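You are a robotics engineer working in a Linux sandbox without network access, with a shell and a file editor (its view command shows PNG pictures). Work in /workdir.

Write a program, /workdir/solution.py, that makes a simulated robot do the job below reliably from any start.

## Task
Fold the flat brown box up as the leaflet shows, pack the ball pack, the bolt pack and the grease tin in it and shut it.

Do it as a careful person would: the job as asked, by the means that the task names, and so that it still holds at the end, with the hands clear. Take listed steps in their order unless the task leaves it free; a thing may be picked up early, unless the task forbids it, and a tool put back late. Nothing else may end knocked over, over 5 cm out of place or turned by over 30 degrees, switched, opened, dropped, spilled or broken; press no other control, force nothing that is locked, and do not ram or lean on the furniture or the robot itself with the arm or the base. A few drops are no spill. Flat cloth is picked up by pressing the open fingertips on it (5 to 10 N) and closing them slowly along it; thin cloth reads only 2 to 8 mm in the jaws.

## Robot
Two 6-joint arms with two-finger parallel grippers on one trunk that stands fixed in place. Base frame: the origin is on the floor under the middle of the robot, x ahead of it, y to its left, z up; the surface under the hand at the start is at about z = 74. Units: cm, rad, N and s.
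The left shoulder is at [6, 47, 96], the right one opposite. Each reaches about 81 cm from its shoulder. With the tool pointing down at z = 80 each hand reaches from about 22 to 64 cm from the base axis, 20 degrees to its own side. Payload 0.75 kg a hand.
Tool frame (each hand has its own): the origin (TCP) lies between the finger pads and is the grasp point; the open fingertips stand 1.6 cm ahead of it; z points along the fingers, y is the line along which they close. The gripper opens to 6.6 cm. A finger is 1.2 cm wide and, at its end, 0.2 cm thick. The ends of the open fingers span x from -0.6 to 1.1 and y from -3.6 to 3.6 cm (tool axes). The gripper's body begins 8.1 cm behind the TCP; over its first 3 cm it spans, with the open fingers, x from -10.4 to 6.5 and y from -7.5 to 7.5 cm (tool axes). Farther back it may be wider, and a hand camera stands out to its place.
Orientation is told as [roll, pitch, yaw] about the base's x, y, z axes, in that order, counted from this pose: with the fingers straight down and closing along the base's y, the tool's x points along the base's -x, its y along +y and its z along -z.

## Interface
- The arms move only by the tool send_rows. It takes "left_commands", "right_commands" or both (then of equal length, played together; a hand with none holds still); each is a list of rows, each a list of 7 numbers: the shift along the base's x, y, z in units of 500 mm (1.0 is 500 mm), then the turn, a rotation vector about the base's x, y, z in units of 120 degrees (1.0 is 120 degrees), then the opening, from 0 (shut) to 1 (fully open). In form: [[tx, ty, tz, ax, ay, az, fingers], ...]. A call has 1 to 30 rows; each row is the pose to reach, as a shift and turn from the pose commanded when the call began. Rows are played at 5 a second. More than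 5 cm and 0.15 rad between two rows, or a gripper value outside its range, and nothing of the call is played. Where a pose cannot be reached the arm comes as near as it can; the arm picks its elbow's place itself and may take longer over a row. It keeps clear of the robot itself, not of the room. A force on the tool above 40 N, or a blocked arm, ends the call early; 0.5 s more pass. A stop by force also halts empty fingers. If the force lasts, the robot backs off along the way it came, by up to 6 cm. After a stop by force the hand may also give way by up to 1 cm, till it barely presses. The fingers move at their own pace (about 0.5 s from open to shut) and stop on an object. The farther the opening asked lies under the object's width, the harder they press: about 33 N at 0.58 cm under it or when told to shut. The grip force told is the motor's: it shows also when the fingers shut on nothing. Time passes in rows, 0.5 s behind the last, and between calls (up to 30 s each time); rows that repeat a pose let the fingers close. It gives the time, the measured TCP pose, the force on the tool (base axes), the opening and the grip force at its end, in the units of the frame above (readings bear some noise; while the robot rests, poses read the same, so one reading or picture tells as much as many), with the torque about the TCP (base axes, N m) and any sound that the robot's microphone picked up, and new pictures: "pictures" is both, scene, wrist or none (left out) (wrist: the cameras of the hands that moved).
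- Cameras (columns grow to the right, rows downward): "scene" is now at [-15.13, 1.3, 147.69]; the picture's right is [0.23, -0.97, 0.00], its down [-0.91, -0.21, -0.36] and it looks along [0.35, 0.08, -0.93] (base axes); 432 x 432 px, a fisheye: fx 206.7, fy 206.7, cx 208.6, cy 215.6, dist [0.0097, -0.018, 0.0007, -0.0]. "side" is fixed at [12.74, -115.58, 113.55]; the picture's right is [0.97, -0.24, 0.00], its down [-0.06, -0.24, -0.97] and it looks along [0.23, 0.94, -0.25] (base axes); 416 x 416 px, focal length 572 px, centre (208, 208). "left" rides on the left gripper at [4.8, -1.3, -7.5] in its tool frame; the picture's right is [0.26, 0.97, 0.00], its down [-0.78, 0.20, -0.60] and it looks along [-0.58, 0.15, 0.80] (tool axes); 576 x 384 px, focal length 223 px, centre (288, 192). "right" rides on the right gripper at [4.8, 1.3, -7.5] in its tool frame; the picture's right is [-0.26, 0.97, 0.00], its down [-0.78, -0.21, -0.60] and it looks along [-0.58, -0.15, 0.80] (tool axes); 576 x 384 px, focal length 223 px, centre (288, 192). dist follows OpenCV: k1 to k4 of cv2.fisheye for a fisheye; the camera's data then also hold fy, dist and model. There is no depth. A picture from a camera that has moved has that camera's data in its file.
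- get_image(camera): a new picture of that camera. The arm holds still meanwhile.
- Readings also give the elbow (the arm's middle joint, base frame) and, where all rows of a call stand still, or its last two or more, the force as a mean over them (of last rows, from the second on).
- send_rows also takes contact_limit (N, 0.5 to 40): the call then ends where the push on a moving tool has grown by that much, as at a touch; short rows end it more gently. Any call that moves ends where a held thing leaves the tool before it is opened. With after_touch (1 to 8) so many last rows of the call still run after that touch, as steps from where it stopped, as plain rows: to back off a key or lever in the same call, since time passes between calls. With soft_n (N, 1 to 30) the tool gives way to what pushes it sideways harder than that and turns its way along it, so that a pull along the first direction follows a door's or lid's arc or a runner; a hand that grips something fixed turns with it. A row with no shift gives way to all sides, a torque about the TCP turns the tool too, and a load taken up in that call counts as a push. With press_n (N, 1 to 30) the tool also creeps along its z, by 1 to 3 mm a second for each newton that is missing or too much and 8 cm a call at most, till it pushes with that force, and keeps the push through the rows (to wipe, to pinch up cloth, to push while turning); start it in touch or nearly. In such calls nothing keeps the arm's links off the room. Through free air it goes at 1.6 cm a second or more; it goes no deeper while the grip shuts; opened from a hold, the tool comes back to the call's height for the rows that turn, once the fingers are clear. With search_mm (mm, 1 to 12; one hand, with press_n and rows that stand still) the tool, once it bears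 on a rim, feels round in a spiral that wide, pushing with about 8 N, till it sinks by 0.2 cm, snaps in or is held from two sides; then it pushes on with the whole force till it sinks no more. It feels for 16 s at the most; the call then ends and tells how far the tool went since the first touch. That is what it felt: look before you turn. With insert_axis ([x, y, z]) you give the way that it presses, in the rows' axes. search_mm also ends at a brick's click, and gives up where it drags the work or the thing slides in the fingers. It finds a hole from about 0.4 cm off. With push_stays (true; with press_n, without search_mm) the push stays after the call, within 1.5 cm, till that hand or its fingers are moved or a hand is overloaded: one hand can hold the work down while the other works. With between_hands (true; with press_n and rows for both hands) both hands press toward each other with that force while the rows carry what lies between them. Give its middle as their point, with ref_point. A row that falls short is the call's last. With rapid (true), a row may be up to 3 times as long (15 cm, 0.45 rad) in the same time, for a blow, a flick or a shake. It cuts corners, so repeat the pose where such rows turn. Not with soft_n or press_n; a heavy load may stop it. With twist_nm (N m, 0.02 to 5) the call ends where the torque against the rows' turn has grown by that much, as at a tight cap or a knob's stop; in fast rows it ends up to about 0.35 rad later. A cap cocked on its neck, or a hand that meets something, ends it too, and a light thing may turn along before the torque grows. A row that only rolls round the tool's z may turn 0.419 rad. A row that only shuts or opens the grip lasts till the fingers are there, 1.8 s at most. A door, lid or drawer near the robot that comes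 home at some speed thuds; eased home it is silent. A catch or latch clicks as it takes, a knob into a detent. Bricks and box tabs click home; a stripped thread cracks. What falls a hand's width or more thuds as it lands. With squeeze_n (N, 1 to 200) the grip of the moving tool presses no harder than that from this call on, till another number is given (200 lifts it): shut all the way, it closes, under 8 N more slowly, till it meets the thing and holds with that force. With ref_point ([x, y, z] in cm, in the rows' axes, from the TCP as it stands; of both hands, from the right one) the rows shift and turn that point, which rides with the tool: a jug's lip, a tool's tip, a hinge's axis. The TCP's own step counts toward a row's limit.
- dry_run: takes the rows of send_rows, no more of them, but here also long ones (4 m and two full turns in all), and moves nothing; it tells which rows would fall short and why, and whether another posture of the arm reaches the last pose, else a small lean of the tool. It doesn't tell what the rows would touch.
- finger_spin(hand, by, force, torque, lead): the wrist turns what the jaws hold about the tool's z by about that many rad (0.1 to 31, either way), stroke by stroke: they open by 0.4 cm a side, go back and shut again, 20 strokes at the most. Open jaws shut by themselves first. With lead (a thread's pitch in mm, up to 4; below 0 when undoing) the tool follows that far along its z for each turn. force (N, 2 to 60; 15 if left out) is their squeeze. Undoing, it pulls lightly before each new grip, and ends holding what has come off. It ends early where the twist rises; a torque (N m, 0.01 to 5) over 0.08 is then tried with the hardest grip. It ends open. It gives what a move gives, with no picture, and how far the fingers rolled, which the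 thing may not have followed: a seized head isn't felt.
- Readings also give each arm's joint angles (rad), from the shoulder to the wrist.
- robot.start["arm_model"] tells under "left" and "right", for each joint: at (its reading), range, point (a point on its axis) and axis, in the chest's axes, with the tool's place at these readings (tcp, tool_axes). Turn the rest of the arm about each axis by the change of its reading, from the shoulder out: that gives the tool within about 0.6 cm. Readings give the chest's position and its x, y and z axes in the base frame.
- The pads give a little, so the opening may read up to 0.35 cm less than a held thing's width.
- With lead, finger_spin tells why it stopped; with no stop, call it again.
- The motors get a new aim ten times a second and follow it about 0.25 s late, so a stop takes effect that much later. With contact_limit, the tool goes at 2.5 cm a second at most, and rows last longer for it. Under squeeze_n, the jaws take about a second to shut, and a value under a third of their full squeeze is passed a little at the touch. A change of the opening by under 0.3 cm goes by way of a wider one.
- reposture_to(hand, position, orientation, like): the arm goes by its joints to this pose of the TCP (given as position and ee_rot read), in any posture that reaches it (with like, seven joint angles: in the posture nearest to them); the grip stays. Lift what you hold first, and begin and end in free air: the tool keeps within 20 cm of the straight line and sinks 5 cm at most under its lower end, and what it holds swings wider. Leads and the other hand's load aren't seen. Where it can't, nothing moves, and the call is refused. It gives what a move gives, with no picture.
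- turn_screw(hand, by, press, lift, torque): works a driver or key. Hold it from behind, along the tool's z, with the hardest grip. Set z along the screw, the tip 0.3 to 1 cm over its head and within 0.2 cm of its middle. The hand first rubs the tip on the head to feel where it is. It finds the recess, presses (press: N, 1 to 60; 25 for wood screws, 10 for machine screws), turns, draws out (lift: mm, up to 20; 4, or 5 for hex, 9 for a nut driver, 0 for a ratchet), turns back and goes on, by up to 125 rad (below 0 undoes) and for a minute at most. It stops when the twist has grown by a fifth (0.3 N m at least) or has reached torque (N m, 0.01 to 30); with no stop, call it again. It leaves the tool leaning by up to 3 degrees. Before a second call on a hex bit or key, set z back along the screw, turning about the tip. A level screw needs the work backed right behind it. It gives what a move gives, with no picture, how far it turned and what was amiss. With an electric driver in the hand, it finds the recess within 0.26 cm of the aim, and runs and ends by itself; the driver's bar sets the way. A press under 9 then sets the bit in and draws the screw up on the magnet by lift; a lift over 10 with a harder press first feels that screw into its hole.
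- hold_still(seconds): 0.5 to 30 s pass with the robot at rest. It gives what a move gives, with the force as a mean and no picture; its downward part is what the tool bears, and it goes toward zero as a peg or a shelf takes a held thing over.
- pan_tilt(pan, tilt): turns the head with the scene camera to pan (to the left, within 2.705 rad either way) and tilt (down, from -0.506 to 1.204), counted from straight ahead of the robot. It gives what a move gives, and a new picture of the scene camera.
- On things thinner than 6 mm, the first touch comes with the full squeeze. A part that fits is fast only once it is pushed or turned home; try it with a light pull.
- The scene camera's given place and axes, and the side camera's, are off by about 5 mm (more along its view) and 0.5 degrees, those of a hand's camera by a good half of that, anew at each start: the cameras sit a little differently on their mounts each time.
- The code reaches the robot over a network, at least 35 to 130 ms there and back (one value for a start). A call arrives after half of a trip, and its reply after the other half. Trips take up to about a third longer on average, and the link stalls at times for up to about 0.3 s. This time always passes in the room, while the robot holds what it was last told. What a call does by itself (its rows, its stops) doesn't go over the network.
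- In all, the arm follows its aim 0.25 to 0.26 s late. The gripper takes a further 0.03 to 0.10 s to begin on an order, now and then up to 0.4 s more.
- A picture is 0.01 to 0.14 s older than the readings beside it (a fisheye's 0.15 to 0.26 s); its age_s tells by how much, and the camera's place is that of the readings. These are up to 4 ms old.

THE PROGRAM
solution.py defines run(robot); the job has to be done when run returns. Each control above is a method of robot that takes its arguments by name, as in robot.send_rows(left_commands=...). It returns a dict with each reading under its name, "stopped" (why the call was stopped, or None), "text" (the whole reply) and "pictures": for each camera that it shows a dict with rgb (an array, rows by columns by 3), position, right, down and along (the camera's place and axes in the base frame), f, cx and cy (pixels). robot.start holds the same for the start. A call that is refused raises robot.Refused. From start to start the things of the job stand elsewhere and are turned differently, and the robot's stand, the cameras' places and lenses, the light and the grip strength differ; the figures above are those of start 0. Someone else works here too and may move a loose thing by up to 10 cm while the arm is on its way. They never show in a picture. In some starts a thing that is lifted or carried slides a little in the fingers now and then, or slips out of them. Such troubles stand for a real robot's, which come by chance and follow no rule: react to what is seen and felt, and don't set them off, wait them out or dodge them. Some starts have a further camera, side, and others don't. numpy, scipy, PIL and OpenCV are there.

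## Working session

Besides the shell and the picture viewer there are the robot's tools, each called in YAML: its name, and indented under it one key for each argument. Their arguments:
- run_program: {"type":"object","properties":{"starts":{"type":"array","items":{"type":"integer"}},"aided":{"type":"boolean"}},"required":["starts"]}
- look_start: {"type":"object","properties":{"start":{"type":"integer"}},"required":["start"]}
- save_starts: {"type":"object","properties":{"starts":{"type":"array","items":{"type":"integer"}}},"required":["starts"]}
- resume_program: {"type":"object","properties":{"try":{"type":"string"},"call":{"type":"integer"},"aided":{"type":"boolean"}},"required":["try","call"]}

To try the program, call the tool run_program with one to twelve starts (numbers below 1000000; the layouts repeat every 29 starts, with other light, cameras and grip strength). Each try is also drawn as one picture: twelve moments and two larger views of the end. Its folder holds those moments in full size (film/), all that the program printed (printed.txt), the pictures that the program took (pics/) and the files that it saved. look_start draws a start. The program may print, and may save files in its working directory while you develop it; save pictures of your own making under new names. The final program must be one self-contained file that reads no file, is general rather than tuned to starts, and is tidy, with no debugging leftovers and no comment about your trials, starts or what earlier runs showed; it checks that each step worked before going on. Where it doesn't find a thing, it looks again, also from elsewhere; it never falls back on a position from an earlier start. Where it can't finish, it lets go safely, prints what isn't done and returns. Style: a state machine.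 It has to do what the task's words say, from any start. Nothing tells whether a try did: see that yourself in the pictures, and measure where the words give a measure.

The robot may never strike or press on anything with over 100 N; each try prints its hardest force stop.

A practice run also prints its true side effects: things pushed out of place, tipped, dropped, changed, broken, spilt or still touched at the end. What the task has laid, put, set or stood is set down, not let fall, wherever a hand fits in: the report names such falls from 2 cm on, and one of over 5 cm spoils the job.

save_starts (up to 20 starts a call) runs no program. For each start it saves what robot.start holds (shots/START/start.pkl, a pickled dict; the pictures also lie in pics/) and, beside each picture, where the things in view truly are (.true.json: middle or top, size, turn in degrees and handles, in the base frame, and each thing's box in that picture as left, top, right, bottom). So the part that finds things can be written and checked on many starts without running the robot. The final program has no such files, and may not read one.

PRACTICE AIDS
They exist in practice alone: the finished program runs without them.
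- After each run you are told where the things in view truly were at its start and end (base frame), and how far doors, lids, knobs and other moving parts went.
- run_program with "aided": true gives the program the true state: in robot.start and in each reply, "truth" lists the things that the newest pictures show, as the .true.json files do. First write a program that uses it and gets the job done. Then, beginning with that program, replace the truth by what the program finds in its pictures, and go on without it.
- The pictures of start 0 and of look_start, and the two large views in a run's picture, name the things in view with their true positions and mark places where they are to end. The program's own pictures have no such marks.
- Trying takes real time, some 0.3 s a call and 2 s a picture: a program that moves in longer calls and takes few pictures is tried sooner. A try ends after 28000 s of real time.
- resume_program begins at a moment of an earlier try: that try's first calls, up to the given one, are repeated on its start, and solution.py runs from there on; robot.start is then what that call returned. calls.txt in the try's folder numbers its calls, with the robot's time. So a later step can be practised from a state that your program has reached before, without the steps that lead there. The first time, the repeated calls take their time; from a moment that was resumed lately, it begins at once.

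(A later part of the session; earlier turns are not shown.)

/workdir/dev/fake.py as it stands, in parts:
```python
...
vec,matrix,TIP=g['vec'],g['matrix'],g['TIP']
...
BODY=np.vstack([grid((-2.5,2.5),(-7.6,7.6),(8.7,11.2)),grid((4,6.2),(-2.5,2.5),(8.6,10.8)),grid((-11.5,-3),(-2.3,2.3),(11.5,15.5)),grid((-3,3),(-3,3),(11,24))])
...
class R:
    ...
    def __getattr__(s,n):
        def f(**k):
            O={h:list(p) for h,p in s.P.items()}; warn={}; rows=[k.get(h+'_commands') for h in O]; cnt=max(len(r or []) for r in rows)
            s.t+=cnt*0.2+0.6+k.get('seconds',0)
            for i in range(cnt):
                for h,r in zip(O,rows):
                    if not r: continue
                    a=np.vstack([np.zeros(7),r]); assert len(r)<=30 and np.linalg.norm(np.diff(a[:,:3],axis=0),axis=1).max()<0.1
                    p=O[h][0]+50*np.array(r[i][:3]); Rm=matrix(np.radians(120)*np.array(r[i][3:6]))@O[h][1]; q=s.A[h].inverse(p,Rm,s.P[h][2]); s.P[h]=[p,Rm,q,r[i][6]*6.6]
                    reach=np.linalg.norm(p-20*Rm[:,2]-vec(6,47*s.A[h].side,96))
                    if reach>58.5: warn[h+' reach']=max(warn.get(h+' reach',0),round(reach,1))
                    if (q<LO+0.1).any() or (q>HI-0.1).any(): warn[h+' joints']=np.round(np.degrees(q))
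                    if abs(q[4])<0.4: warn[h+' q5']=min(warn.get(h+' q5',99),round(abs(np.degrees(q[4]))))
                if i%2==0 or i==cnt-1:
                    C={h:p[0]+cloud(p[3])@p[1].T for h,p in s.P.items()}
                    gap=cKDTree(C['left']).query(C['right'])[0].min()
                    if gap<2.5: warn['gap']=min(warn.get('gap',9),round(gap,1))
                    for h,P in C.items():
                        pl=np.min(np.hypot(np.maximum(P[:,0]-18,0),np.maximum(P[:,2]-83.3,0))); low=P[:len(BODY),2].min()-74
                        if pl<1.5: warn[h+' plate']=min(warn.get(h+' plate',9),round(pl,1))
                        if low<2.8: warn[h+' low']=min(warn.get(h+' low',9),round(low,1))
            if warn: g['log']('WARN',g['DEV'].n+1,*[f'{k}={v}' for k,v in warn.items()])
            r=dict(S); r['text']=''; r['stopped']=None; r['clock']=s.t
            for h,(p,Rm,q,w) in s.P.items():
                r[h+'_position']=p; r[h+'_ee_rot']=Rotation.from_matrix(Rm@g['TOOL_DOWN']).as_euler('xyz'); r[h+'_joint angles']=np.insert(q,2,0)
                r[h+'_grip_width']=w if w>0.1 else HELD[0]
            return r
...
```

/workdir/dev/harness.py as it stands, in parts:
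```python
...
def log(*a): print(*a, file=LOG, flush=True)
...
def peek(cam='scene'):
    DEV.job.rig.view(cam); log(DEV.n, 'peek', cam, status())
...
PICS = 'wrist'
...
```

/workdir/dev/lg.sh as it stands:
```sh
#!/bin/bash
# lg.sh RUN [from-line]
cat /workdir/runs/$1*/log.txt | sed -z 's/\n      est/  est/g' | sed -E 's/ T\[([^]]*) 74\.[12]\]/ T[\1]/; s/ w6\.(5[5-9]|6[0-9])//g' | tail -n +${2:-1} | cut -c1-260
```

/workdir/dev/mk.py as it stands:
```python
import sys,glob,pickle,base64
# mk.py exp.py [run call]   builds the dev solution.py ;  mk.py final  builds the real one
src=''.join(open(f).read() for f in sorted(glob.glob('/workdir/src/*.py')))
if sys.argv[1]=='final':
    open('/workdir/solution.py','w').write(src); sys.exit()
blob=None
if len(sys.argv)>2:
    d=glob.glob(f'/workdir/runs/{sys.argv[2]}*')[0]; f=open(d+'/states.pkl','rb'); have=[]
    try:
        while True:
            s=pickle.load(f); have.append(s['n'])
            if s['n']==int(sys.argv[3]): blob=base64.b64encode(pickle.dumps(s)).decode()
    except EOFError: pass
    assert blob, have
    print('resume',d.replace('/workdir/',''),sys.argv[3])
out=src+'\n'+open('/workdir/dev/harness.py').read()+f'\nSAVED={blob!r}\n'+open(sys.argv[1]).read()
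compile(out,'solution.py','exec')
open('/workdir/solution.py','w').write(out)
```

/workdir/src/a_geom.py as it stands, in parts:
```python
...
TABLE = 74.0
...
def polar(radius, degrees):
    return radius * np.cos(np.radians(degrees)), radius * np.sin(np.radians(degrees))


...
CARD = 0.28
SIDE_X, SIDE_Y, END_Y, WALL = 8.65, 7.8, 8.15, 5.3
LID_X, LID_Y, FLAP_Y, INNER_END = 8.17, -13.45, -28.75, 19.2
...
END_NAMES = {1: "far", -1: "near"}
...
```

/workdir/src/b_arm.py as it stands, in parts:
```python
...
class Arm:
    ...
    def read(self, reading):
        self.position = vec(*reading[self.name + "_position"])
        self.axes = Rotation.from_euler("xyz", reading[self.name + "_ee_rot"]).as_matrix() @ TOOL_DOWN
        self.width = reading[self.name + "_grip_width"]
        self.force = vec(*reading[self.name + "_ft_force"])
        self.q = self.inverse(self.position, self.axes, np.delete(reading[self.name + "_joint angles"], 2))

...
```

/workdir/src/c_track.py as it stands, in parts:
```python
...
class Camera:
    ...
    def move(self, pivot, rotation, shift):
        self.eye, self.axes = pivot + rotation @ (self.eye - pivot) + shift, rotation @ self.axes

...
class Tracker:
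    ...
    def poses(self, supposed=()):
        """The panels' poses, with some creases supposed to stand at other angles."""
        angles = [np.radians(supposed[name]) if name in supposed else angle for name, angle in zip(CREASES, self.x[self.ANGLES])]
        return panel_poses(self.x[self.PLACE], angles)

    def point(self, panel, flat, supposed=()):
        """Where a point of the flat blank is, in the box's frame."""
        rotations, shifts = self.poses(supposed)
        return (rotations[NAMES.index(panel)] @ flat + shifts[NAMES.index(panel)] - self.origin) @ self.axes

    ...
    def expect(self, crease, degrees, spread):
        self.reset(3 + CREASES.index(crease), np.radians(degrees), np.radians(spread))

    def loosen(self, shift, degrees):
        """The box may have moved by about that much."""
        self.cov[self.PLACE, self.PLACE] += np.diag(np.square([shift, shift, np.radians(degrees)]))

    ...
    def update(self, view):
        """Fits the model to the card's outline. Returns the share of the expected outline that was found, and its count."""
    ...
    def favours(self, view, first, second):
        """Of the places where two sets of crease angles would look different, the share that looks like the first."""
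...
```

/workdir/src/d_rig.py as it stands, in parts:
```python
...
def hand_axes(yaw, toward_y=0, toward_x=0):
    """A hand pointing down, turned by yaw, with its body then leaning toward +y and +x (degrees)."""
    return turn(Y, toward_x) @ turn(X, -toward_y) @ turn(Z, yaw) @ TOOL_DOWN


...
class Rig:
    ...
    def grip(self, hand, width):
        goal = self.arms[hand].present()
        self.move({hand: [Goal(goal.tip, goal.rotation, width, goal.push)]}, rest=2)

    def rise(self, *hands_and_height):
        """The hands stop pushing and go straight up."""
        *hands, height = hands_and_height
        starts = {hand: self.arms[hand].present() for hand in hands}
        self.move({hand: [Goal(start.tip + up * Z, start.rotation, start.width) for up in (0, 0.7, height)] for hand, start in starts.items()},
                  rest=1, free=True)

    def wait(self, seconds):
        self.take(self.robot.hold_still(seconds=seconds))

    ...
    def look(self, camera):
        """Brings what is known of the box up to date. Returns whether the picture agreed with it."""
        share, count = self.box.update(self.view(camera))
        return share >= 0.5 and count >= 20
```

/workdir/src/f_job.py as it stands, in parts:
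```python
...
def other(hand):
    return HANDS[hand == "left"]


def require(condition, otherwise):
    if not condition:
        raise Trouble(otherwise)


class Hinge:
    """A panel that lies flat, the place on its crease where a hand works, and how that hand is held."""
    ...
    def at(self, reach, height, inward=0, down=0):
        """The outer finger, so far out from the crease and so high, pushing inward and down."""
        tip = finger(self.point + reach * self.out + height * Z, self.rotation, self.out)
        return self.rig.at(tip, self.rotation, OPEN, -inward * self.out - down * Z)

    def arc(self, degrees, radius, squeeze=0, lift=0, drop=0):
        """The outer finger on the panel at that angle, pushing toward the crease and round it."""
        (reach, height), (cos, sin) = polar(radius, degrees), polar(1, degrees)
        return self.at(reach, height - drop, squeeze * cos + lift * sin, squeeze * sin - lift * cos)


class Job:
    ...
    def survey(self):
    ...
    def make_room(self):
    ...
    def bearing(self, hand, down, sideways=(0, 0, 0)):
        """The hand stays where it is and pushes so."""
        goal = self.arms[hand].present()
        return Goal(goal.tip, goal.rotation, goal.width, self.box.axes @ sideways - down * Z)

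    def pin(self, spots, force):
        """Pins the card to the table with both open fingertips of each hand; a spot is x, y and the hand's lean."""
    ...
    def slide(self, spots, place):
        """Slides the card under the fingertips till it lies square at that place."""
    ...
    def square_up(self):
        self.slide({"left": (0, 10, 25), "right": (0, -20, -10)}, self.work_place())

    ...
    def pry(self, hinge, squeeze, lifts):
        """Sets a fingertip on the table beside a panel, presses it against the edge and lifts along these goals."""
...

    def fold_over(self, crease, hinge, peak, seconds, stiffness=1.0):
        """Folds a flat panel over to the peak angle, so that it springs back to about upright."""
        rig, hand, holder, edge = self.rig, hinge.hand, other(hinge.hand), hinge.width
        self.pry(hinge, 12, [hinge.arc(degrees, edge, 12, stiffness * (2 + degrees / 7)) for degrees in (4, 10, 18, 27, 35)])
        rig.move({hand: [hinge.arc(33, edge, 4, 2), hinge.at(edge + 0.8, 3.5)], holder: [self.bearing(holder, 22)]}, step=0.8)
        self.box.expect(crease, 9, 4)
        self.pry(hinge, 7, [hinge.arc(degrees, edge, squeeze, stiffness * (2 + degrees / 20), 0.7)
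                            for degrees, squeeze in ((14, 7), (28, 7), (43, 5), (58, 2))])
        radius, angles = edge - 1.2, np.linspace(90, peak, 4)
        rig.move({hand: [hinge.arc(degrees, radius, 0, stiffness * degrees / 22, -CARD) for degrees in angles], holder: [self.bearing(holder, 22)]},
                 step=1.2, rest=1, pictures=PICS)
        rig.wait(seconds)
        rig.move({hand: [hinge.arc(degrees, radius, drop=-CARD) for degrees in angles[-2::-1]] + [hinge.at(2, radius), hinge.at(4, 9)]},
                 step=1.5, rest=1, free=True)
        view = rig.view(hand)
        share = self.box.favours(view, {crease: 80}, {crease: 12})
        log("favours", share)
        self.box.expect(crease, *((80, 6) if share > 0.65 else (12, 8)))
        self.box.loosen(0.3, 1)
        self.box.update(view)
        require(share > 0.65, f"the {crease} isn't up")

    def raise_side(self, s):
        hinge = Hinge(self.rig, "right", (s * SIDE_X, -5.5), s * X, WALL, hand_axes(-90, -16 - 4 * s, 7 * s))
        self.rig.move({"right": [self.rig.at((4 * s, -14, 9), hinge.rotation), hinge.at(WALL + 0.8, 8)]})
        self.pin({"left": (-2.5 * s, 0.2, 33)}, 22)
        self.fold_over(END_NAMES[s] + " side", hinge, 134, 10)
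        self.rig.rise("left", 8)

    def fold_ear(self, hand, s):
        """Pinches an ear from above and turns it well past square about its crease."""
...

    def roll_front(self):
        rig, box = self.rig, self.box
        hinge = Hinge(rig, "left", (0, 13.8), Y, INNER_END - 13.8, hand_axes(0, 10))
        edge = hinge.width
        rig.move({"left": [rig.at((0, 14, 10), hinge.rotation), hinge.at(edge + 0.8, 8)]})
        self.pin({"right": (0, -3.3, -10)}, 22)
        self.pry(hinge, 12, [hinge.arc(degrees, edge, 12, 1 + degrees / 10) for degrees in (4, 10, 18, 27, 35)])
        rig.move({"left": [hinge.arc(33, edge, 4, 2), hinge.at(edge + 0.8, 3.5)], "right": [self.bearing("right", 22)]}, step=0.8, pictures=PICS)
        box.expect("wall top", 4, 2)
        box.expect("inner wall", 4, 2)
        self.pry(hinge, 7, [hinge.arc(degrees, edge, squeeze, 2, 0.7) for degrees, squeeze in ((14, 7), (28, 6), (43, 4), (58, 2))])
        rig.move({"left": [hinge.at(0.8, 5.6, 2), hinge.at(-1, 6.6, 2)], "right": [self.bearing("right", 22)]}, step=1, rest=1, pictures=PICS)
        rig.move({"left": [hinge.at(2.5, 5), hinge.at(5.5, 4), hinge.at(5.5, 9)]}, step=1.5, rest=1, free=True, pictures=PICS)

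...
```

```bash
cd /workdir
python3 - <<'E'
s=open('src/f_job.py').read()
a=s.index('    def fold_over(self'); b=s.index('    def raise_side(self')
s=s[:a]+'''    def lift_edge(self, crease, hinge, stiffness=1.0):
        """Pries a flat panel up a little, lets it settle, then gets the fingertip under it and lifts it halfway."""
        edge, holder = hinge.width, other(hinge.hand)
        self.pry(hinge, 12, [hinge.arc(degrees, edge, 12, stiffness * (2 + degrees / 7)) for degrees in (4, 10, 18, 27, 35)])
        self.rig.move({hinge.hand: [hinge.arc(33, edge, 4, 2), hinge.at(edge + 0.8, 3.5)], holder: [self.bearing(holder, 22)]}, step=0.8)
        self.box.expect(crease, 9, 4)
        self.pry(hinge, 7, [hinge.arc(degrees, edge, squeeze, stiffness * (2 + degrees / 20), 0.7)
                            for degrees, squeeze in ((14, 7), (28, 7), (43, 5), (58, 2))])

    def press_over(self, hinge, angles, seconds):
        """Pushes a lifted panel on through these angles, holds it there to take its set, and eases it back."""
        rig, hand, holder, radius = self.rig, hinge.hand, other(hinge.hand), hinge.width - 1.2
        rig.move({hand: [hinge.arc(degrees, radius, 0, degrees / 22, -CARD) for degrees in angles], holder: [self.bearing(holder, 22)]},
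                 step=1.2, rest=1, pictures=PICS)
        rig.wait(seconds)
        back = [hinge.arc(degrees, radius, drop=-CARD) for degrees in angles[-2::-1]]
        rig.move({hand: back + [hinge.at(2, radius), hinge.at(4, 9)]}, step=1.5, rest=1, free=True)

    def confirm(self, hand, folded, unfolded):
        """Checks in a hand's picture that the creases stand near the folded angles and not near the others."""
        view = self.rig.view(hand)
        share = self.box.favours(view, folded, unfolded)
        log("favours", share)
        for crease, degrees in (folded if share > 0.65 else unfolded).items():
            self.box.expect(crease, degrees, 7)
        self.box.loosen(0.3, 1)
        self.box.update(view)
        require(share > 0.65, f"the {next(iter(folded))} isn't up")

'''+s[b:]
s=s.replace('''        self.fold_over(END_NAMES[s] + " side", hinge, 134, 10)
''','''        self.lift_edge(side, hinge)
        self.press_over(hinge, (90, 105, 120, 134), 15)
        self.confirm("right", {side: 82}, {side: 12})
''').replace('''        hinge = Hinge(self.rig, "right", (s * SIDE_X, -5.5)''','''        side = END_NAMES[s] + " side"
        hinge = Hinge(self.rig, "right", (s * SIDE_X, -5.5)''')
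a=s.index('    def roll_front(self')
s=s[:a]+'''    def raise_front(self):
        """Pries up the inner wall, which gives a hold under the front wall, and stands that against the ears."""
        rig = self.rig
        inner = Hinge(rig, "left", (0, 13.8), Y, INNER_END - 13.8, hand_axes(0, 10))
        front = Hinge(rig, "left", (0, END_Y), Y, WALL, hand_axes(0, 25))
        rig.move({"left": [rig.at((0, 14, 10), inner.rotation), inner.at(inner.width + 0.8, 8)]})
        self.pin({"right": (0, -3.3, -15)}, 22)
        self.lift_edge("wall top", inner, 0.7)
        rig.move({"left": [front.at(7, 2), front.at(5.3, 0.6, 2), front.arc(14, 4.5, 1, 3, 0.3)], "right": [self.bearing("right", 22)]}, step=1, pictures=PICS)
        rig.move({"left": [front.arc(degrees, 4.3, 0, 3 + degrees / 30) for degrees in (30, 45, 60)]}, step=1, pictures=PICS)
        rig.move({"left": [front.arc(degrees, 4.3, 0, 3 + degrees / 30) for degrees in (75, 88)]}, step=1, rest=1, pictures=PICS)
        rig.wait(10)
        rig.move({"left": [front.arc(65, 4.3), front.at(6.5, 3.5), front.at(6.5, 11)]}, step=1.5, rest=1, free=True)
        self.confirm("left", {"front wall": 55, "wall top": 20, "inner wall": 8}, {"front wall": 8, "wall top": 20, "inner wall": 8})

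    def roll_over(self):
        """One finger turns the inner wall over the ears while the other backs the front wall; then they pinch the tabs home."""
        rig, box = self.rig, self.box

        def upper(front, over):
            return box.point("inner wall", vec(0, 17.3, -CARD / 2), {"front wall": front, "wall top": min(over * 0.7, 90), "inner wall": max(over * 0.3, over - 90)})

        def leaning(tip, push):
            rotation = hand_axes(0, 55)
            return rig.at(tip + 3 * rotation[:, 1], rotation, 6, -push * Y)

        def spanning(over, height):
            high, low = upper(90, over), vec(0, END_Y + CARD / 2, height)
            lean = np.degrees(np.arctan2(high[2] - low[2], low[1] - high[1]))
            return rig.at((high + low) / 2, hand_axes(0, lean), np.linalg.norm(high - low), 3 * (polar(1, over)[0] * -Y - polar(1, over)[1] * Z))

        start = upper(50, 28) + 2 * Y
        rig.move({"left": [leaning(start + 2 * Y + 5 * Z, 0), leaning(start, 0)]}, step=2, rest=1, free=True, pictures=PICS)
        rig.move({"left": [leaning(upper(60, 35), 2), leaning(upper(75, 42), 3), spanning(58, 3.2)]}, step=1, rest=1, pictures=PICS)
        rig.move({"left": [spanning(75, 3), spanning(90, 3), spanning(112, 2.7)]}, step=1, rest=1, pictures=PICS)
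        rig.move({"right": [self.bearing("right", 0), rig.at((0, -3.3, 7.5), hand_axes(-90, -15)), rig.at((0, -14, 10), hand_axes(-90, -15))]}, free=True, pictures=PICS)
        rig.move({"left": [spanning(135, 2.4), spanning(160, 2.2)]}, step=1, rest=1, pictures=PICS)
        rig.move({"left": [rig.at((0, 7.8, 2), hand_axes(0), width) for width in (1, 0)]}, step=1, rest=3, pictures=PICS)
        rig.grip("left", 2.5)
        rig.move({"left": [rig.at((0, 7.8, 10), hand_axes(0), 2.5)]}, rest=1, free=True, pictures=PICS)
        for crease in ("front wall", "wall top", "inner wall", "far side", "near side", "far front ear", "near front ear"):
            box.expect(crease, 89.5, 1)
'''
open('src/f_job.py','w').write(s)
s=open('dev/fake.py').read()
s=s.replace("""                        if low<2.8:""","""                        B=g['DEV'].job.box; Rr,Sh=B.poses(); pts=np.vstack([np.einsum('nij,nj->ni',Rr[k],p)+Sh[k] for p,k in((g['FACE_POINTS'],g['FACE_PANELS']),(g['EDGE_POINTS'],g['EDGE_PANELS']))])
                        d,ix=cKDTree(pts).query(P[:len(BODY)])
                        if d.min()<1.5: warn[h+' box '+g['NAMES'][np.r_[g['FACE_PANELS'],g['EDGE_PANELS']][ix[d.argmin()]]]]=round(d.min(),1)
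                        if low<2.8:""")
open('dev/fake.py','w').write(s)
E
cat > dev/e12.py <<'E'
def experiment(j):
    g=j.rig
    j.survey(); log('table',j.table.near,j.table.left); log('== room'); j.make_room(); log('== square'); j.square_up()
    for s in (1,-1):
        log('== side',s); j.raise_side(s)
    log('== ears')
    j.pin({'left':(0,16,25)},12)
    for s in (-1,1): j.fold_ear('right',s)
    g.rise('left',8); g.move({'right':[g.at((0,-20,10),hand_axes(-90,-10))]})
    j.slide({"left": (0, 10, 25), "right": (0, -20, -10)},vec(37.5,1,TABLE))
    j.pin({'right':(0,-16,-10)},12)
    for s in (1,-1): j.fold_ear('left',s)
    g.look('left'); g.rise('right',9)
    log('== front'); j.raise_front(); log('== roll'); j.roll_over(); peek('scene')
E
python3 dev/mk.py dev/e12.py && python3 dev/fake.py 2
```

```text
== room
== square
== side 1
WARN 57 gap=1.8
== side -1
WARN 65 left box far side=1.3
WARN 66 left box far side=1.3
WARN 68 left box far side=1.3 right q5=23
WARN 69 left box far side=1.3
WARN 70 left box far side=1.3
WARN 72 left box far side=1.3 right q5=23
WARN 73 left box far side=1.3 gap=1.7
WARN 75 gap=2.1 left box far side=1.3
WARN 77 left box far side=1.3
== ears
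== front
WARN 150 gap=2.2
== roll
WARN 156 left box inner wall=0.4
WARN 157 left box inner wall=0.4
WARN 158 left box inner wall=0.4
WARN 159 left box inner wall=0.7
WARN 160 left box inner wall=0.7
END 162 t=329 est[37.5 1.0] 0.0 FS=90 NS=90 FFE=90 NFE=90 FBE=78 NBE=78 FW=90 WT=90 IW=90
```

run_program:
  starts: [2,10,5,13]
  aided: true

```text
start 2: the program ran to its end; ended at 315 s after 153 calls; force stops 0; side effects: kit box is still touched; picture: runs/023_start2/film.png
truly, at the start (base frame, cm): flat brown box middle [40.1, -5.7, 74.1], turned -174.0 degrees; ball pack middle [46.1, 25.2, 75.0], turned -84.0 degrees; flat brown box inside top [40.1, -5.9, 74.3], turned -174.0 degrees; bolt pack middle [58.5, 23.0, 75.0], turned -61.0 degrees; grease tin middle [33.4, 19.5, 75.0], turned -3.0 degrees; flat brown box right side middle [28.9, -6.8, 74.1], turned to -0.0 degrees (shut 90.0, open 0.0); flat brown box right front ear middle [27.8, 3.9, 74.1], turned to -0.0 degrees (shut 90.0, open 0.0); flat brown box right back ear middle [29.9, -17.5, 74.1], turned to 0.0 degrees (shut 90.0, open 0.0); flat brown box front wall middle [39.1, 5.1, 74.1], turned to -0.0 degrees (shut 90.0, open 0.0); flat brown box back wall middle [41.2, -16.5, 74.1], turned to -0.0 degrees (shut 90.0, open 0.0); flat brown box wall top middle [38.8, 8.1, 74.1], turned to -0.0 degrees (shut 90.0, open 0.0); flat brown box inner wall middle [38.5, 11.0, 74.1], turned to -0.0 degrees (shut 90.0, open 0.0); flat brown box right lid wing middle [32.1, -28.1, 74.1], turned to 0.0 degrees (shut 90.0, open 0.0); flat brown box left side middle [51.4, -4.6, 74.1], turned to -0.0 degrees (shut 90.0, open 0.0); flat brown box lid middle [42.2, -26.7, 74.1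], turned to 0.0 degrees (shut 90.0, open 0.0); flat brown box left front ear middle [50.3, 6.1, 74.1], turned to -0.0 degrees (shut 90.0, open 0.0)
truly, at the end (base frame, cm): flat brown box middle [38.0, 0.1, 74.1], turned -180.0 degrees; ball pack middle [38.9, 27.2, 75.0], turned -89.0 degrees; flat brown box inside top [38.0, -0.1, 74.3], turned -180.0 degrees; bolt pack middle [53.5, 28.9, 75.0], turned -89.0 degrees; grease tin middle [30.2, 27.1, 75.0], turned -4.0 degrees; flat brown box inner wall middle [37.9, 12.6, 81.5], turned to 15.6 degrees (shut 90.0, open 0.0); flat brown box back wall middle [38.1, -10.7, 74.1], turned to 0.2 degrees (shut 90.0, open 0.0); flat brown box left back ear middle [44.5, -8.2, 77.3], turned to 79.6 degrees (shut 90.0, open 0.0); flat brown box right back ear middle [31.7, -8.3, 77.3], turned to 80.2 degrees (shut 90.0, open 0.0); flat brown box wall top middle [37.9, 11.6, 78.7], turned to 4.2 degrees (shut 90.0, open 0.0); flat brown box left side middle [47.2, 0.2, 76.8], turned to 77.8 degrees (shut 90.0, open 0.0); flat brown box right side middle [28.8, 0.0, 76.8], turned to 78.1 degrees (shut 90.0, open 0.0); flat brown box front wall middle [38.0, 9.9, 76.3], turned to 52.9 degrees (shut 90.0, open 0.0); flat brown box left front ear middle [44.3, 8.3, 77.4], turned to 83.3 degrees (shut 90.0, open 0.0); flat brown box right front ear middle [31.6, 8.2, 77.3], turned to 83.2 degrees (shut 90.0, open 0.0); flat brown box lid middle [38.1, -21.0, 74.2], turned to -0.2 degrees (shut 90.0, open 0.0)
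truly, parts that move: flat brown box right side turns from 90 (shut) to 0 (open) degrees: -0 at the start, -0 to 136.1 on the way, 78.1 at the end; flat brown box right front ear turns from 90 (shut) to 0 (open) degrees: -0 at the start, -3.1 to 144.4 on the way, 83.2 at the end; flat brown box right back ear turns from 90 (shut) to 0 (open) degrees: 0 at the start, -3.1 to 144.6 on the way, 80.2 at the end; flat brown box front wall turns from 90 (shut) to 0 (open) degrees: -0 at the start, -0.3 to 93.4 on the way, 52.9 at the end; flat brown box back wall turns from 90 (shut) to 0 (open) degrees: -0 at the start, -1.9 to 0.2 on the way, 0.2 at the end; flat brown box wall top turns from 90 (shut) to 0 (open) degrees: -0 at the start, -0.3 to 17.1 on the way, 4.2 at the end; flat brown box inner wall turns from 90 (shut) to 0 (open) degrees: -0 at the start, -0 to 30.9 on the way, 15.6 at the end; flat brown box right lid wing turns from 90 (shut) to 0 (open) degrees: 0 at the start, 0 to 0.2 on the way, 0.2 at the end

start 10: the program ran to its end; ended at 160 s after 78 calls; force stops 0; side effects: kit box is still touched; picture: runs/023_start10/film.png
truly, at the start (base frame, cm): flat brown box middle [37.2, -9.1, 74.1], turned -178.0 degrees; ball pack middle [41.8, 13.8, 75.0], turned -167.0 degrees; flat brown box inside top [37.2, -9.2, 74.3], turned -178.0 degrees; bolt pack middle [51.6, 19.8, 75.0], turned 133.0 degrees; grease tin middle [34.9, 24.9, 75.0], turned 126.0 degrees; flat brown box right side middle [25.9, -9.4, 74.1], turned to -0.0 degrees (shut 90.0, open 0.0); flat brown box right front ear middle [25.7, 1.4, 74.1], turned to -0.0 degrees (shut 90.0, open 0.0); flat brown box front wall middle [36.9, 1.7, 74.1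], turned to -0.0 degrees (shut 90.0, open 0.0); flat brown box wall top middle [36.9, 4.7, 74.1], turned to -0.0 degrees (shut 90.0, open 0.0); flat brown box inner wall middle [36.8, 7.7, 74.1], turned to -0.0 degrees (shut 90.0, open 0.0); flat brown box right back ear middle [26.2, -20.1, 74.1], turned to 0.0 degrees (shut 90.0, open 0.0); flat brown box back wall middle [37.5, -19.9, 74.1], turned to -0.0 degrees (shut 90.0, open 0.0); flat brown box left side middle [48.6, -8.8, 74.1], turned to -0.0 degrees (shut 90.0, open 0.0); flat brown box left front ear middle [48.2, 2.0, 74.1], turned to -0.0 degrees (shut 90.0, open 0.0); masking tape middle [72.0, 24.0, 75.2], turned -90.0 degrees; flat brown box left back ear middle [48.8, -19.5, 74.1], turned to 0.0 degrees (shut 90.0, open 0.0)
truly, at the end (base frame, cm): flat brown box middle [41.2, -6.3, 74.1], turned -179.0 degrees; ball pack middle [48.0, 29.3, 75.0], turned 89.0 degrees; flat brown box inside top [41.2, -6.4, 74.3], turned -179.0 degrees; bolt pack middle [53.3, 27.0, 75.0], turned 89.0 degrees; grease tin middle [42.0, 27.2, 75.0], turned 128.0 degrees; flat brown box left side middle [50.2, -6.1, 76.8], turned to 80.8 degrees (shut 90.0, open 0.0); flat brown box front wall middle [41.0, 4.6, 74.2], turned to 0.1 degrees (shut 90.0, open 0.0); flat brown box left front ear middle [50.2, 4.6, 76.8], turned to -1.0 degrees (shut 90.0, open 0.0); flat brown box right back ear middle [30.0, -17.2, 74.3], turned to 0.1 degrees (shut 90.0, open 0.0); flat brown box right side middle [29.9, -6.4, 74.3], turned to 2.8 degrees (shut 90.0, open 0.0); flat brown box back wall middle [41.3, -17.1, 74.1], turned to 0.1 degrees (shut 90.0, open 0.0); flat brown box wall top middle [41.0, 7.5, 74.2], turned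 to 0.1 degrees (shut 90.0, open 0.0); flat brown box left back ear middle [50.4, -16.9, 76.8], turned to -1.0 degrees (shut 90.0, open 0.0); flat brown box inner wall middle [41.0, 10.5, 74.2], turned to 0.0 degrees (shut 90.0, open 0.0); flat brown box right front ear middle [29.7, 4.3, 74.3], turned to 0.1 degrees (shut 90.0, open 0.0); flat brown box right lid wing middle [31.2, -27.9, 74.2], turned to 0.1 degrees (shut 90.0, open 0.0)
truly, parts that move: flat brown box right side turns from 90 (shut) to 0 (open) degrees: -0 at the start, -0 to 2.8 on the way, 2.8 at the end; flat brown box right front ear turns from 90 (shut) to 0 (open) degrees: -0 at the start, -0 to 0.1 on the way, 0.1 at the end; flat brown box front wall turns from 90 (shut) to 0 (open) degrees: -0 at the start, -0 to 0.1 on the way, 0.1 at the end; flat brown box wall top turns from 90 (shut) to 0 (open) degrees: -0 at the start, -0 to 0.1 on the way, 0.1 at the end; flat brown box inner wall turns from 90 (shut) to 0 (open) degrees: -0 at the start, -0 to -0 on the way, 0 at the end; flat brown box right back ear turns from 90 (shut) to 0 (open) degrees: 0 at the start, 0 to 0.1 on the way, 0.1 at the end; flat brown box back wall turns from 90 (shut) to 0 (open) degrees: -0 at the start, -0.1 to 0.1 on the way, 0.1 at the end; flat brown box left side turns from 90 (shut) to 0 (open) degrees: -0 at the start, -0 to 136.2 on the way, 80.8 at the end

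start 5: the program ran to its end; ended at 309 s after 146 calls; force stops 0; side effects: kit box is still touched; picture: runs/023_start5/film.png
truly, at the start (base frame, cm): flat brown box middle [37.2, -16.6, 74.1], turned -174.0 degrees; ball pack middle [29.7, 25.6, 75.0], turned 98.0 degrees; flat brown box inside top [37.2, -16.8, 74.3], turned -174.0 degrees; bolt pack middle [53.2, 10.7, 75.0], turned -98.0 degrees; grease tin middle [42.9, 12.5, 75.0], turned 4.0 degrees; flat brown box back wall middle [38.3, -27.4, 74.1], turned to -0.0 degrees (shut 90.0, open 0.0); flat brown box right side middle [26.0, -17.7, 74.1], turned to -0.0 degrees (shut 90.0, open 0.0); flat brown box left side middle [48.5, -15.5, 74.1], turned to -0.0 degrees (shut 90.0, open 0.0); flat brown box front wall middle [36.2, -5.8, 74.1], turned to -0.0 degrees (shut 90.0, open 0.0); flat brown box right back ear middle [27.0, -28.4, 74.1], turned to 0.0 degrees (shut 90.0, open 0.0); flat brown box left back ear middle [49.5, -26.2, 74.1], turned to 0.0 degrees (shut 90.0, open 0.0); flat brown box wall top middle [35.9, -2.9, 74.1], turned to -0.0 degrees (shut 90.0, open 0.0); flat brown box right front ear middle [24.9, -7.0, 74.1], turned to -0.0 degrees (shut 90.0, open 0.0); flat brown box left front ear middle [47.4, -4.8, 74.1], turned to -0.0 degrees (shut 90.0, open 0.0); flat brown box inner wall middle [35.6, 0.1, 74.1], turned to -0.0 degrees (shut 90.0, open 0.0); flat brown box lid middle [39.3, -37.6, 74.1], turned to 0.0 degrees (shut 90.0, open 0.0)
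truly, at the end (base frame, cm): flat brown box middle [38.1, -0.6, 74.1], turned -179.0 degrees; ball pack middle [29.7, 25.6, 75.0], turned 98.0 degrees; flat brown box inside top [38.1, -0.8, 74.3], turned -179.0 degrees; bolt pack middle [53.2, 26.4, 75.0], turned -90.0 degrees; grease tin middle [43.0, 26.4, 75.0], turned 4.0 degrees; flat brown box inner wall middle [37.9, 11.8, 81.5], turned to 17.0 degrees (shut 90.0, open 0.0); flat brown box back wall middle [38.2, -11.4, 74.1], turned to 0.2 degrees (shut 90.0, open 0.0); flat brown box left back ear middle [44.6, -8.8, 77.3], turned to 80.3 degrees (shut 90.0, open 0.0); flat brown box right back ear middle [31.8, -9.0, 77.3], turned to 79.7 degrees (shut 90.0, open 0.0); flat brown box wall top middle [37.9, 10.9, 78.7], turned to 5.6 degrees (shut 90.0, open 0.0); flat brown box left side middle [47.3, -0.5, 76.8], turned to 78.4 degrees (shut 90.0, open 0.0); flat brown box right side middle [28.9, -0.7, 76.8], turned to 78.0 degrees (shut 90.0, open 0.0); flat brown box front wall middle [38.0, 9.2, 76.3], turned to 52.7 degrees (shut 90.0, open 0.0); flat brown box left front ear middle [44.3, 7.6, 77.3], turned to 84.0 degrees (shut 90.0, open 0.0); flat brown box right front ear middle [31.6, 7.5, 77.3], turned to 83.0 degrees (shut 90.0, open 0.0); flat brown box lid middle [38.4, -21.7, 74.2], turned to -0.1 degrees (shut 90.0, open 0.0)
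truly, parts that move: flat brown box back wall turns from 90 (shut) to 0 (open) degrees: -0 at the start, -1.7 to 0.2 on the way, 0.2 at the end; flat brown box right side turns from 90 (shut) to 0 (open) degrees: -0 at the start, -0 to 136.1 on the way, 78 at the end; flat brown box left side turns from 90 (shut) to 0 (open) degrees: -0 at the start, -0 to 136.1 on the way, 78.4 at the end; flat brown box front wall turns from 90 (shut) to 0 (open) degrees: -0 at the start, -0.1 to 93.2 on the way, 52.7 at the end; flat brown box right back ear turns from 90 (shut) to 0 (open) degrees: 0 at the start, -3.2 to 144.8 on the way, 79.7 at the end; flat brown box left back ear turns from 90 (shut) to 0 (open) degrees: 0 at the start, -3.2 to 145 on the way, 80.3 at the end; flat brown box wall top turns from 90 (shut) to 0 (open) degrees: -0 at the start, -0.3 to 18.5 on the way, 5.6 at the end; flat brown box right front ear turns from 90 (shut) to 0 (open) degrees: -0 at the start, -3.2 to 144.1 on the way, 83 at the end

start 13: the program ran to its end; ended at 325 s after 155 calls; force stops 0; side effects: none; picture: runs/023_start13/film.png
truly, at the start (base frame, cm): flat brown box middle [44.3, -8.2, 74.1], turned -166.0 degrees; ball pack middle [34.7, 23.8, 75.0], turned -27.0 degrees; flat brown box inside top [44.3, -8.3, 74.3], turned -166.0 degrees; bolt pack middle [55.9, 14.5, 75.0], turned 144.0 degrees; grease tin middle [59.9, 22.9, 75.0], turned 67.0 degrees; flat brown box inner wall middle [40.1, 8.1, 74.1], turned to -0.0 degrees (shut 90.0, open 0.0); flat brown box wall top middle [40.9, 5.2, 74.1], turned to -0.0 degrees (shut 90.0, open 0.0); flat brown box right side middle [33.3, -11.0, 74.1], turned to 0.0 degrees (shut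 90.0, open 0.0); flat brown box right front ear middle [30.7, -0.5, 74.1], turned to -0.0 degrees (shut 90.0, open 0.0); flat brown box front wall middle [41.6, 2.3, 74.1], turned to -0.0 degrees (shut 90.0, open 0.0); flat brown box right back ear middle [36.0, -21.4, 74.1], turned to 0.0 degrees (shut 90.0, open 0.0); flat brown box left front ear middle [52.6, 5.0, 74.1], turned to -0.0 degrees (shut 90.0, open 0.0); flat brown box back wall middle [46.9, -18.7, 74.1], turned to -0.0 degrees (shut 90.0, open 0.0); flat brown box right lid wing middle [39.6, -31.5, 74.1], turned to 0.0 degrees (shut 90.0, open 0.0); flat brown box left side middle [55.2, -5.4, 74.1], turned to -0.0 degrees (shut 90.0, open 0.0); flat brown box lid middle [49.5, -28.6, 74.1], turned to 0.0 degrees (shut 90.0, open 0.0)
truly, at the end (base frame, cm): flat brown box middle [38.8, -4.1, 74.1], turned -180.0 degrees; ball pack middle [39.2, 27.1, 75.0], turned -91.0 degrees; flat brown box inside top [38.8, -4.3, 74.3], turned -180.0 degrees; bolt pack middle [52.5, 27.0, 75.0], turned 91.0 degrees; grease tin middle [59.9, 22.9, 75.0], turned 67.0 degrees; flat brown box inner wall middle [38.7, 6.4, 81.5], turned to 41.1 degrees (shut 90.0, open 0.0); flat brown box wall top middle [38.7, 7.3, 78.8], turned to 18.0 degrees (shut 90.0, open 0.0); flat brown box front wall middle [38.7, 5.6, 76.3], turned to 53.9 degrees (shut 90.0, open 0.0); flat brown box right back ear middle [32.7, -12.5, 77.2], turned to 80.2 degrees (shut 90.0, open 0.0); flat brown box left back ear middle [45.1, -12.4, 77.2], turned to 79.7 degrees (shut 90.0, open 0.0); flat brown box right front ear middle [32.6, 4.1, 77.2], turned to 82.3 degrees (shut 90.0, open 0.0); flat brown box left front ear middle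 [44.9, 4.1, 77.2], turned to 83.0 degrees (shut 90.0, open 0.0); flat brown box back wall middle [38.9, -14.9, 74.2], turned to 0.0 degrees (shut 90.0, open 0.0); flat brown box lid middle [39.0, -25.2, 74.2], turned to -0.0 degrees (shut 90.0, open 0.0); flat brown box right side middle [29.8, -4.2, 76.8], turned to 81.7 degrees (shut 90.0, open 0.0); flat brown box left side middle [47.9, -4.0, 76.8], turned to 81.6 degrees (shut 90.0, open 0.0)
truly, parts that move: flat brown box inner wall turns from 90 (shut) to 0 (open) degrees: -0 at the start, -0 to 76.9 on the way, 41.1 at the end; flat brown box wall top turns from 90 (shut) to 0 (open) degrees: -0 at the start, -0.3 to 37.9 on the way, 18 at the end; flat brown box right side turns from 90 (shut) to 0 (open) degrees: 0 at the start, 0 to 136.6 on the way, 81.7 at the end; flat brown box right front ear turns from 90 (shut) to 0 (open) degrees: -0 at the start, -4.1 to 144.2 on the way, 82.3 at the end; flat brown box front wall turns from 90 (shut) to 0 (open) degrees: -0 at the start, -1.2 to 94.5 on the way, 53.9 at the end; flat brown box right back ear turns from 90 (shut) to 0 (open) degrees: 0 at the start, -4.1 to 144.7 on the way, 80.2 at the end; flat brown box left front ear turns from 90 (shut) to 0 (open) degrees: -0 at the start, -3.7 to 144.2 on the way, 83 at the end; flat brown box back wall turns from 90 (shut) to 0 (open) degrees: -0 at the start, -2.1 to 0.2 on the way, 0 at the end
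```

```bash
cd /workdir && dev/lg.sh 023_start13 | awk '/== front/,0' | sed -E 's/ (FS|NS|FBE|NBE)=[-0-9\/]*//g' | cut -c1-220; echo; dev/lg.sh 023_start10 | grep table;  dev/lg.sh 023_start10 | awk '/== side -1/,0' | cut -c1-200 | grep -v "^  "; for s in 2 5; do dev/lg.sh 023_start$s | tail -22 | grep -v "^  " | sed -E 's/ (FS|NS|FBE|NBE)=[-0-9\/]*//g' | tail -9| cut -c1-200; done
```

```text
== front
130 t=264 |l [0.10 16.72 8.82] d[0.10 -0.03 0.24] e0.3 F[4 -5 -3]
131 t=266 |r [-0.24 -3.24 1.98] d[-0.24 0.06 0.06] e0.4 F[1 2 1]
132 see right 0.39/7 est[37.9 0.3] 0.7 T[38.3 0.1] 1 FFE=78/80 NFE=78/80
133 t=268 |r [0.16 -3.41 0.30] d[0.16 -0.11 -0.11] e0.4 F[-0 1 23] w6.54
134 t=270 |l [-0.08 16.69 1.79] d[-0.08 0.14 0.02] e0.4 F[-4 5 2]
135 see left 0.86/37 est[37.9 0.2] 0.6 T[38.4 0.1] 1 FFE=78/80 NFE=78/80
136 t=275 |l [0.03 15.04 3.59] d[0.07 -0.07 -0.08] e1.9 F[-2 16 1] |r [0.15 -3.30 0.30] d[0.18 -0.14 -0.11] e0.1 F[-1 -7 20] w6.54  est[37.9 0.2] 0.6 T[38.4 0.0] 1 FFE=78/80 NFE=78/80 WT=0/15 IW=-0/18
137 t=276 |l [0.03 16.45 4.15] d[0.03 -0.30 0.08] e0.7 F[4 -3 -3] |r [0.14 -3.30 0.30] d[0.17 -0.13 -0.12] e0.3 F[-0 1 24] w6.54
138 t=278 |l [0.07 16.47 1.95] d[0.07 -0.08 0.18] e0.5 F[-2 3 1]
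139 see left 0.91/40 est[37.9 0.2] 0.7 T[38.4 0.0] 1 FFE=78/80 NFE=78/80 WT=6/2 IW=-0/5
140 t=282 |l [0.19 13.35 4.55] d[0.14 -0.08 0.10] e0.8 F[-1 5 -2] |r [0.19 -3.31 0.30] d[0.19 -0.16 -0.12] e0.5 F[-2 -5 22] w6.54  est[37.9 0.2] 0.7 T[38.4 0.0] 1 FFE=78/80 NFE=78/80 FW=0/6 WT=6/22 IW=-0/28
141 t=284 |l [0.46 10.03 2.07] d[0.46 0.50 -0.11] e0.8 F[-5 10 3] |r [0.19 -3.30 0.31] d[0.20 -0.15 -0.10] e0.3 F[-3 -2 23] w6.54  est[37.9 0.2] 0.7 T[38.4 0.0] 1 FFE=78/80 NFE=78/80 FW=0/17 WT=6/18 IW=-0/24
142 t=286 |l [0.44 6.91 5.51] d[0.44 -0.40 0.39] e1.1 F[1 5 -5]  est[37.9 0.2] 0.7 T[38.4 0.0] 1 FFE=78/84 NFE=78/84 FW=0/67 WT=6/8 IW=-0/13
143 t=288 |l [0.37 5.10 5.95] d[0.37 -0.21 0.26] e1.2 F[-4 10 3]  est[37.9 0.2] 0.7 T[38.4 0.0] 1 FFE=78/95 NFE=78/94 FW=0/91 WT=6/8 IW=-0/13
145 t=302 |l [0.04 11.55 12.37] d[0.04 -0.11 -0.02] e0.2 F[0 0 -4]
favours 0.6515679442508711
146 see left 0.58/42 est[38.0 0.2] 0.9 T[38.4 0.0] 1 FFE=78/83 NFE=78/82 FW=53/53 WT=20/8 IW=8/13
== roll
147 t=305 |l [-0.05 16.24 5.39] d[-0.05 -0.08 -0.06] e0.3 F[-2 2 4] w5.99  est[38.0 0.2] 0.9 T[38.4 0.0] 1 FFE=78/83 NFE=78/82 FW=53/53 WT=20/8 IW=8/13
148 t=308 |l [-0.07 6.80 5.43] d[-0.07 0.10 -0.05] e0.3 F[-4 6 5] w5.57  est[38.0 0.2] 0.9 T[38.4 0.0] 1 FFE=78/111 NFE=78/110 FW=53/94 WT=20/22 IW=8/29
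149 t=310 |l [0.14 6.31 5.37] d[0.14 -0.08 1.75] e1.4 F[-13 15 21] w4.14  est[38.0 0.2] 0.9 T[38.4 0.0] 1 FFE=78/114 NFE=78/111 FW=53/94 WT=20/36 IW=8/44
150 t=313 |r [0.28 -14.15 9.92] d[0.28 -0.15 -0.08] e0.7 F[4 4 -1]  est[38.0 0.2] 0.9 T[38.7 -0.4] 1 FFE=78/115 NFE=78/113 FW=53/94 WT=20/38 IW=8/47
151 t=314 |l [0.56 5.75 5.54] d[0.56 -1.52 3.17] e3.8 F[-9 7 26] w3.23  est[38.0 0.2] 0.9 T[38.9 -0.5] 1 FFE=78/113 NFE=78/111 FW=53/93 WT=20/25 IW=8/66
152 t=321 |l [0.60 5.85 5.56] d[0.60 -1.95 3.56] e4.2 F[-6 6 27] w2.85  est[38.0 0.2] 0.9 T[38.9 -0.5] 1 FFE=78/112 NFE=78/109 FW=53/92 WT=20/21 IW=8/77
153   ! left hand out of reach, approached as far as the arm can: row 1 (row 1: the arm can't take that pose from this posture; short by 0.0 cm and 0.087 rad)
153 t=324 |l [0.81 5.77 6.33] d[0.81 -2.03 4.33] e4.7 F[-1 2 2] w2.50
154 t=325 |l [0.11 7.72 10.03] d[0.11 -0.08 0.03] e5.1 F[1 -0 -3] w2.52  est[38.0 0.2] 0.9 T[38.8 -4.1] 0 FFE=78/83 NFE=78/82 FW=53/54 WT=20/18 IW=8/41
155 peek scene est[38.0 0.2] 0.9 T[38.8 -4.1] 0 FFE=90/83 NFE=90/82 FW=90/54 WT=90/18 IW=90/41
END 155 t=325 est[38.0 0.2] 0.9 T[38.8 -4.1] 0 FFE=90/83 NFE=90/82 FW=90/54 WT=90/18 IW=90/41

table 25.20000000000001 33.99999999999999
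== side -1
64 t=122 |r [-11.57 -5.57 8.43] d[-0.09 -0.07 -0.08] e0.3 F[-3 -5 1]
65 t=124 |l [2.52 0.75 1.58] d[0.02 0.55 -0.48] e0.8 F[-6 6 3]
66 see left 0.76/87 est[40.6 -5.7] -0.4 T[40.9 -6.3] -1 FS=81/81
67 t=125 |l [2.86 0.35 0.52] d[0.36 0.15 -0.04] e1.1 F[-1 -1 24]
68 t=128 |r [-11.44 -5.70 1.65] d[-0.17 -0.20 -0.06] e0.5 F[-2 -3 2]
69 see right 0.79/64 est[40.7 -6.0] -1.2 T[40.9 -6.3] -1 FS=81/81
70 t=132 |r [-6.46 -6.10 4.14] d[3.26 -0.77 0.59] e3.5 F[-1 -1 -3] |l [2.89 0.68 0.58] d[0.47 0.17 0.01] e1.5 F[-0 6 23] w6.45  est[40.7 -6.0] -1.2 T[41.2 -6.3] 1 FS=81/81 NS=-0/2
71 t=133 |r [-11.40 -5.40 3.99] d[0.07 0.10 -0.02] e0.3 F[4 5 -2] |l [2.96 0.70 0.55] d[0.54 0.20 -0.01] e1.5 F[-0 0 22]
72 t=135 |r [-11.27 -5.57 1.65] d[0.00 -0.07 -0.06] e0.1 F[-2 -3 2]
73 see right 0.80/64 est[41.0 -6.0] -0.2 T[41.2 -6.3] 1 FS=81/81 NS=7/2
74 t=140 |r [-7.34 -5.53 4.66] d[1.25 -0.16 0.36] e1.5 F[-2 -1 -4] |l [2.61 0.67 0.56] d[0.50 0.21 -0.00] e1.3 F[2 0 21] w6.48  est[41.0 -6.0] -0.2 T[41.2 -6.3] 1 FS=81/81 NS=7/3
75 t=142 |r [-1.65 -6.15 3.51] d[0.87 -0.65 -0.23] e0.7 F[-4 -4 2] |l [2.64 0.67 0.55] d[0.53 0.21 -0.02] e1.3 F[-3 1 21] w6.54  est[41.0 -6.0] -0.2 T[41.2 -6.3] 1 FS=81/81 NS=7/3
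77 t=160 |r [-9.29 -5.42 9.51] d[0.08 0.08 0.00] e0.2 F[4 4 -2]
favours 0.12946428571428573
78 see right 0.97/106 est[41.0 -5.9] 0.4 T[41.2 -6.3] 1 FS=81/81 NS=7/3
Traceback (most recent call last):
<run_path>.Trouble: the near side isn't up

END 78 t=160 est[41.0 -5.9] 0.4 T[41.2 -6.3] 1 FS=81/81 NS=7/3
150 t=301 |l [0.27 5.10 5.96] d[0.27 -0.21 0.27] e1.3 F[-3 10 2]  est[38.0 0.4] 0.0 T[38.0 0.1] 0 FFE=78/101 NFE=78/100 FW=0/92 WT=11/4 IW=0/16
152 t=315 |l [-0.04 11.68 12.28] d[-0.04 0.02 -0.12] e0.3 F[-0 0 -2]
favours 0.5942492012779552
153 see left 0.49/33 est[38.0 0.4] 0.0 T[38.0 0.1] 0 FFE=78/83 NFE=78/83 FW=8/53 WT=20/4 IW=8/16
Traceback (most recent call last):
<run_path>.Trouble: the front wall isn't up

END 153 t=315 est[38.0 0.4] 0.0 T[38.0 0.1] 0 FFE=78/83 NFE=78/83 FW=8/53 WT=20/4 IW=8/16
143 t=294 |l [0.38 5.17 5.99] d[0.38 -0.14 0.29] e1.2 F[-3 10 2]  est[38.0 0.0] 1.2 T[38.1 -0.6] 1 FFE=78/96 NFE=78/96 FW=0/92 WT=6/6 IW=-0/17
145 t=309 |l [-0.06 11.60 12.33] d[-0.06 -0.06 -0.07] e0.3 F[0 -1 -4]
favours 0.6451612903225806
146 see left 0.47/28 est[38.0 0.0] 1.2 T[38.1 -0.6] 1 FFE=78/84 NFE=78/83 FW=8/53 WT=20/6 IW=8/17
Traceback (most recent call last):
<run_path>.Trouble: the front wall isn't up

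END 146 t=309 est[38.0 0.0] 1.2 T[38.1 -0.6] 1 FFE=78/84 NFE=78/83 FW=8/53 WT=20/6 IW=8/17
```

```bash
cd /workdir && ls runs/023_start10/pics | tail -12 | tr '\n' ' '; ls runs/023_start13/pics | tail -22 | tr '\n' ' '; dev/lg.sh 023_start13 | awk '/== front/,0' | grep -o "^[0-9]* \|FS=[-0-9/]* NS=[-0-9/]*" | paste -sd' ' | cut -c1-700; for s in 2 5 13; do dev/lg.sh 023_start$s | grep table; dev/lg.sh 023_start$s | awk '/== side -1/,/== ears/' | grep "NS=" | head -2 | cut -c1-210; done
```

```text
090_right.json 090_right.png 091_left.json 091_left.png 091_right.json 091_right.png 093_left.json 093_left.png 093_right.json 093_right.png 097_right.json 097_right.png 169_left.json 169_left.png 171_left.json 171_left.png 175_left.json 175_left.png 176_left.json 176_left.png 177_left.json 177_left.png 178_left.json 178_left.png 179_right.json 179_right.png 180_left.json 180_left.png 181_left.json 181_left.png 184_left.json 184_left.png 185_scene.json 185_scene.png 130  131  132  FS=82/82 NS=83/82 133  134  135  FS=82/82 NS=83/82 136  FS=82/82 NS=83/82 137  138  139  FS=82/82 NS=83/82 140  FS=82/82 NS=83/82 141  FS=82/82 NS=83/82 142  FS=82/80 NS=83/79 143  FS=82/79 NS=83/79 145  146  FS=82/79 NS=83/78 147  FS=82/79 NS=83/78 148  FS=82/78 NS=83/78 149  FS=82/78 NS=83/78 150  FS=82/80 NS=83/80 151  FS=82/80 NS=83/80 152  FS=82/83 NS=83/83 153  153  154  FS=82/82 NS=83/82 155  FS=90/82 NS=90/82 FS=90/82 NS=90/82
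table 25.20000000000001 44.39999999999999
68 t=127 |r [-9.50 -5.68 3.02] d[0.18 -0.44 -0.53] e1.8 F[-15 -5 -2] |l [2.94 0.58 0.55] d[0.46 0.06 -0.01] e1.5 F[5 3 23] w6.47  est[40.5 -5.9] -0.1 T[41.1 -6.0] 2 FS=81/81 NS=0/27
71 see right 0.80/80 est[40.9 -6.0] 1.2 T[41.1 -6.0] 2 FS=81/81 NS=9/8
table 22.400000000000006 34.79999999999999
62 t=121 |r [-6.73 -5.69 4.23] d[3.05 -0.61 0.68] e2.9 F[1 -1 -3] |l [2.65 0.91 0.52] d[0.24 0.19 -0.05] e0.8 F[6 2 24] w6.49  est[39.3 -7.1] -0.4 T[39.5 -7.5] 1 FS=80/81 NS=-0/8
65 see right 0.80/64 est[39.6 -7.1] 0.3 T[39.5 -7.5] 1 FS=80/81 NS=8/8
table 29.600000000000016 44.39999999999999
62 t=118 |r [-9.60 -5.98 3.03] d[0.09 -0.59 -0.52] e1.8 F[-16 -7 -0] |l [2.72 0.51 0.55] d[0.25 0.08 -0.02] e1.0 F[6 3 22] w6.44  est[40.3 -5.9] 0.8 T[40.8 -6.1] 2 FS=82/81 NS=-0/32
65 see right 0.77/74 est[40.4 -6.0] 1.0 T[40.9 -6.1] 2 FS=82/81 NS=9/11
```

```bash
cd /workdir && ls runs/023_start10/pics/*.png | tail -12 | xargs -n1 basename | tr '\n' ' '; python3 dev/ov.py 023_start10 2 640 086_right:120,60,460,330@69 087_right:120,60,460,330@70 090_right:120,60,460,330@73 091_right:120,60,460,330@74
```

```text
073_right.png 077_right.png 082_left.png 085_right.png 086_left.png 086_right.png 090_right.png 091_left.png 091_right.png 093_left.png 093_right.png 097_right.png Traceback (most recent call last):
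  File "/workdir/dev/ov.py", line 24, in <module>
    a,*at=a.split('@'); n,*c=a.split(':'); p=sorted(glob.glob(f'{d}/pics/{n}*.png'))[0]; pic=picture(p); cam=p[:-4].split('_')[-1]
                                             ~~~~~~~~~~~~~~~~~~~~~~~~~~~~~~~~~~~~~~~^^^
IndexError: list index out of range
```

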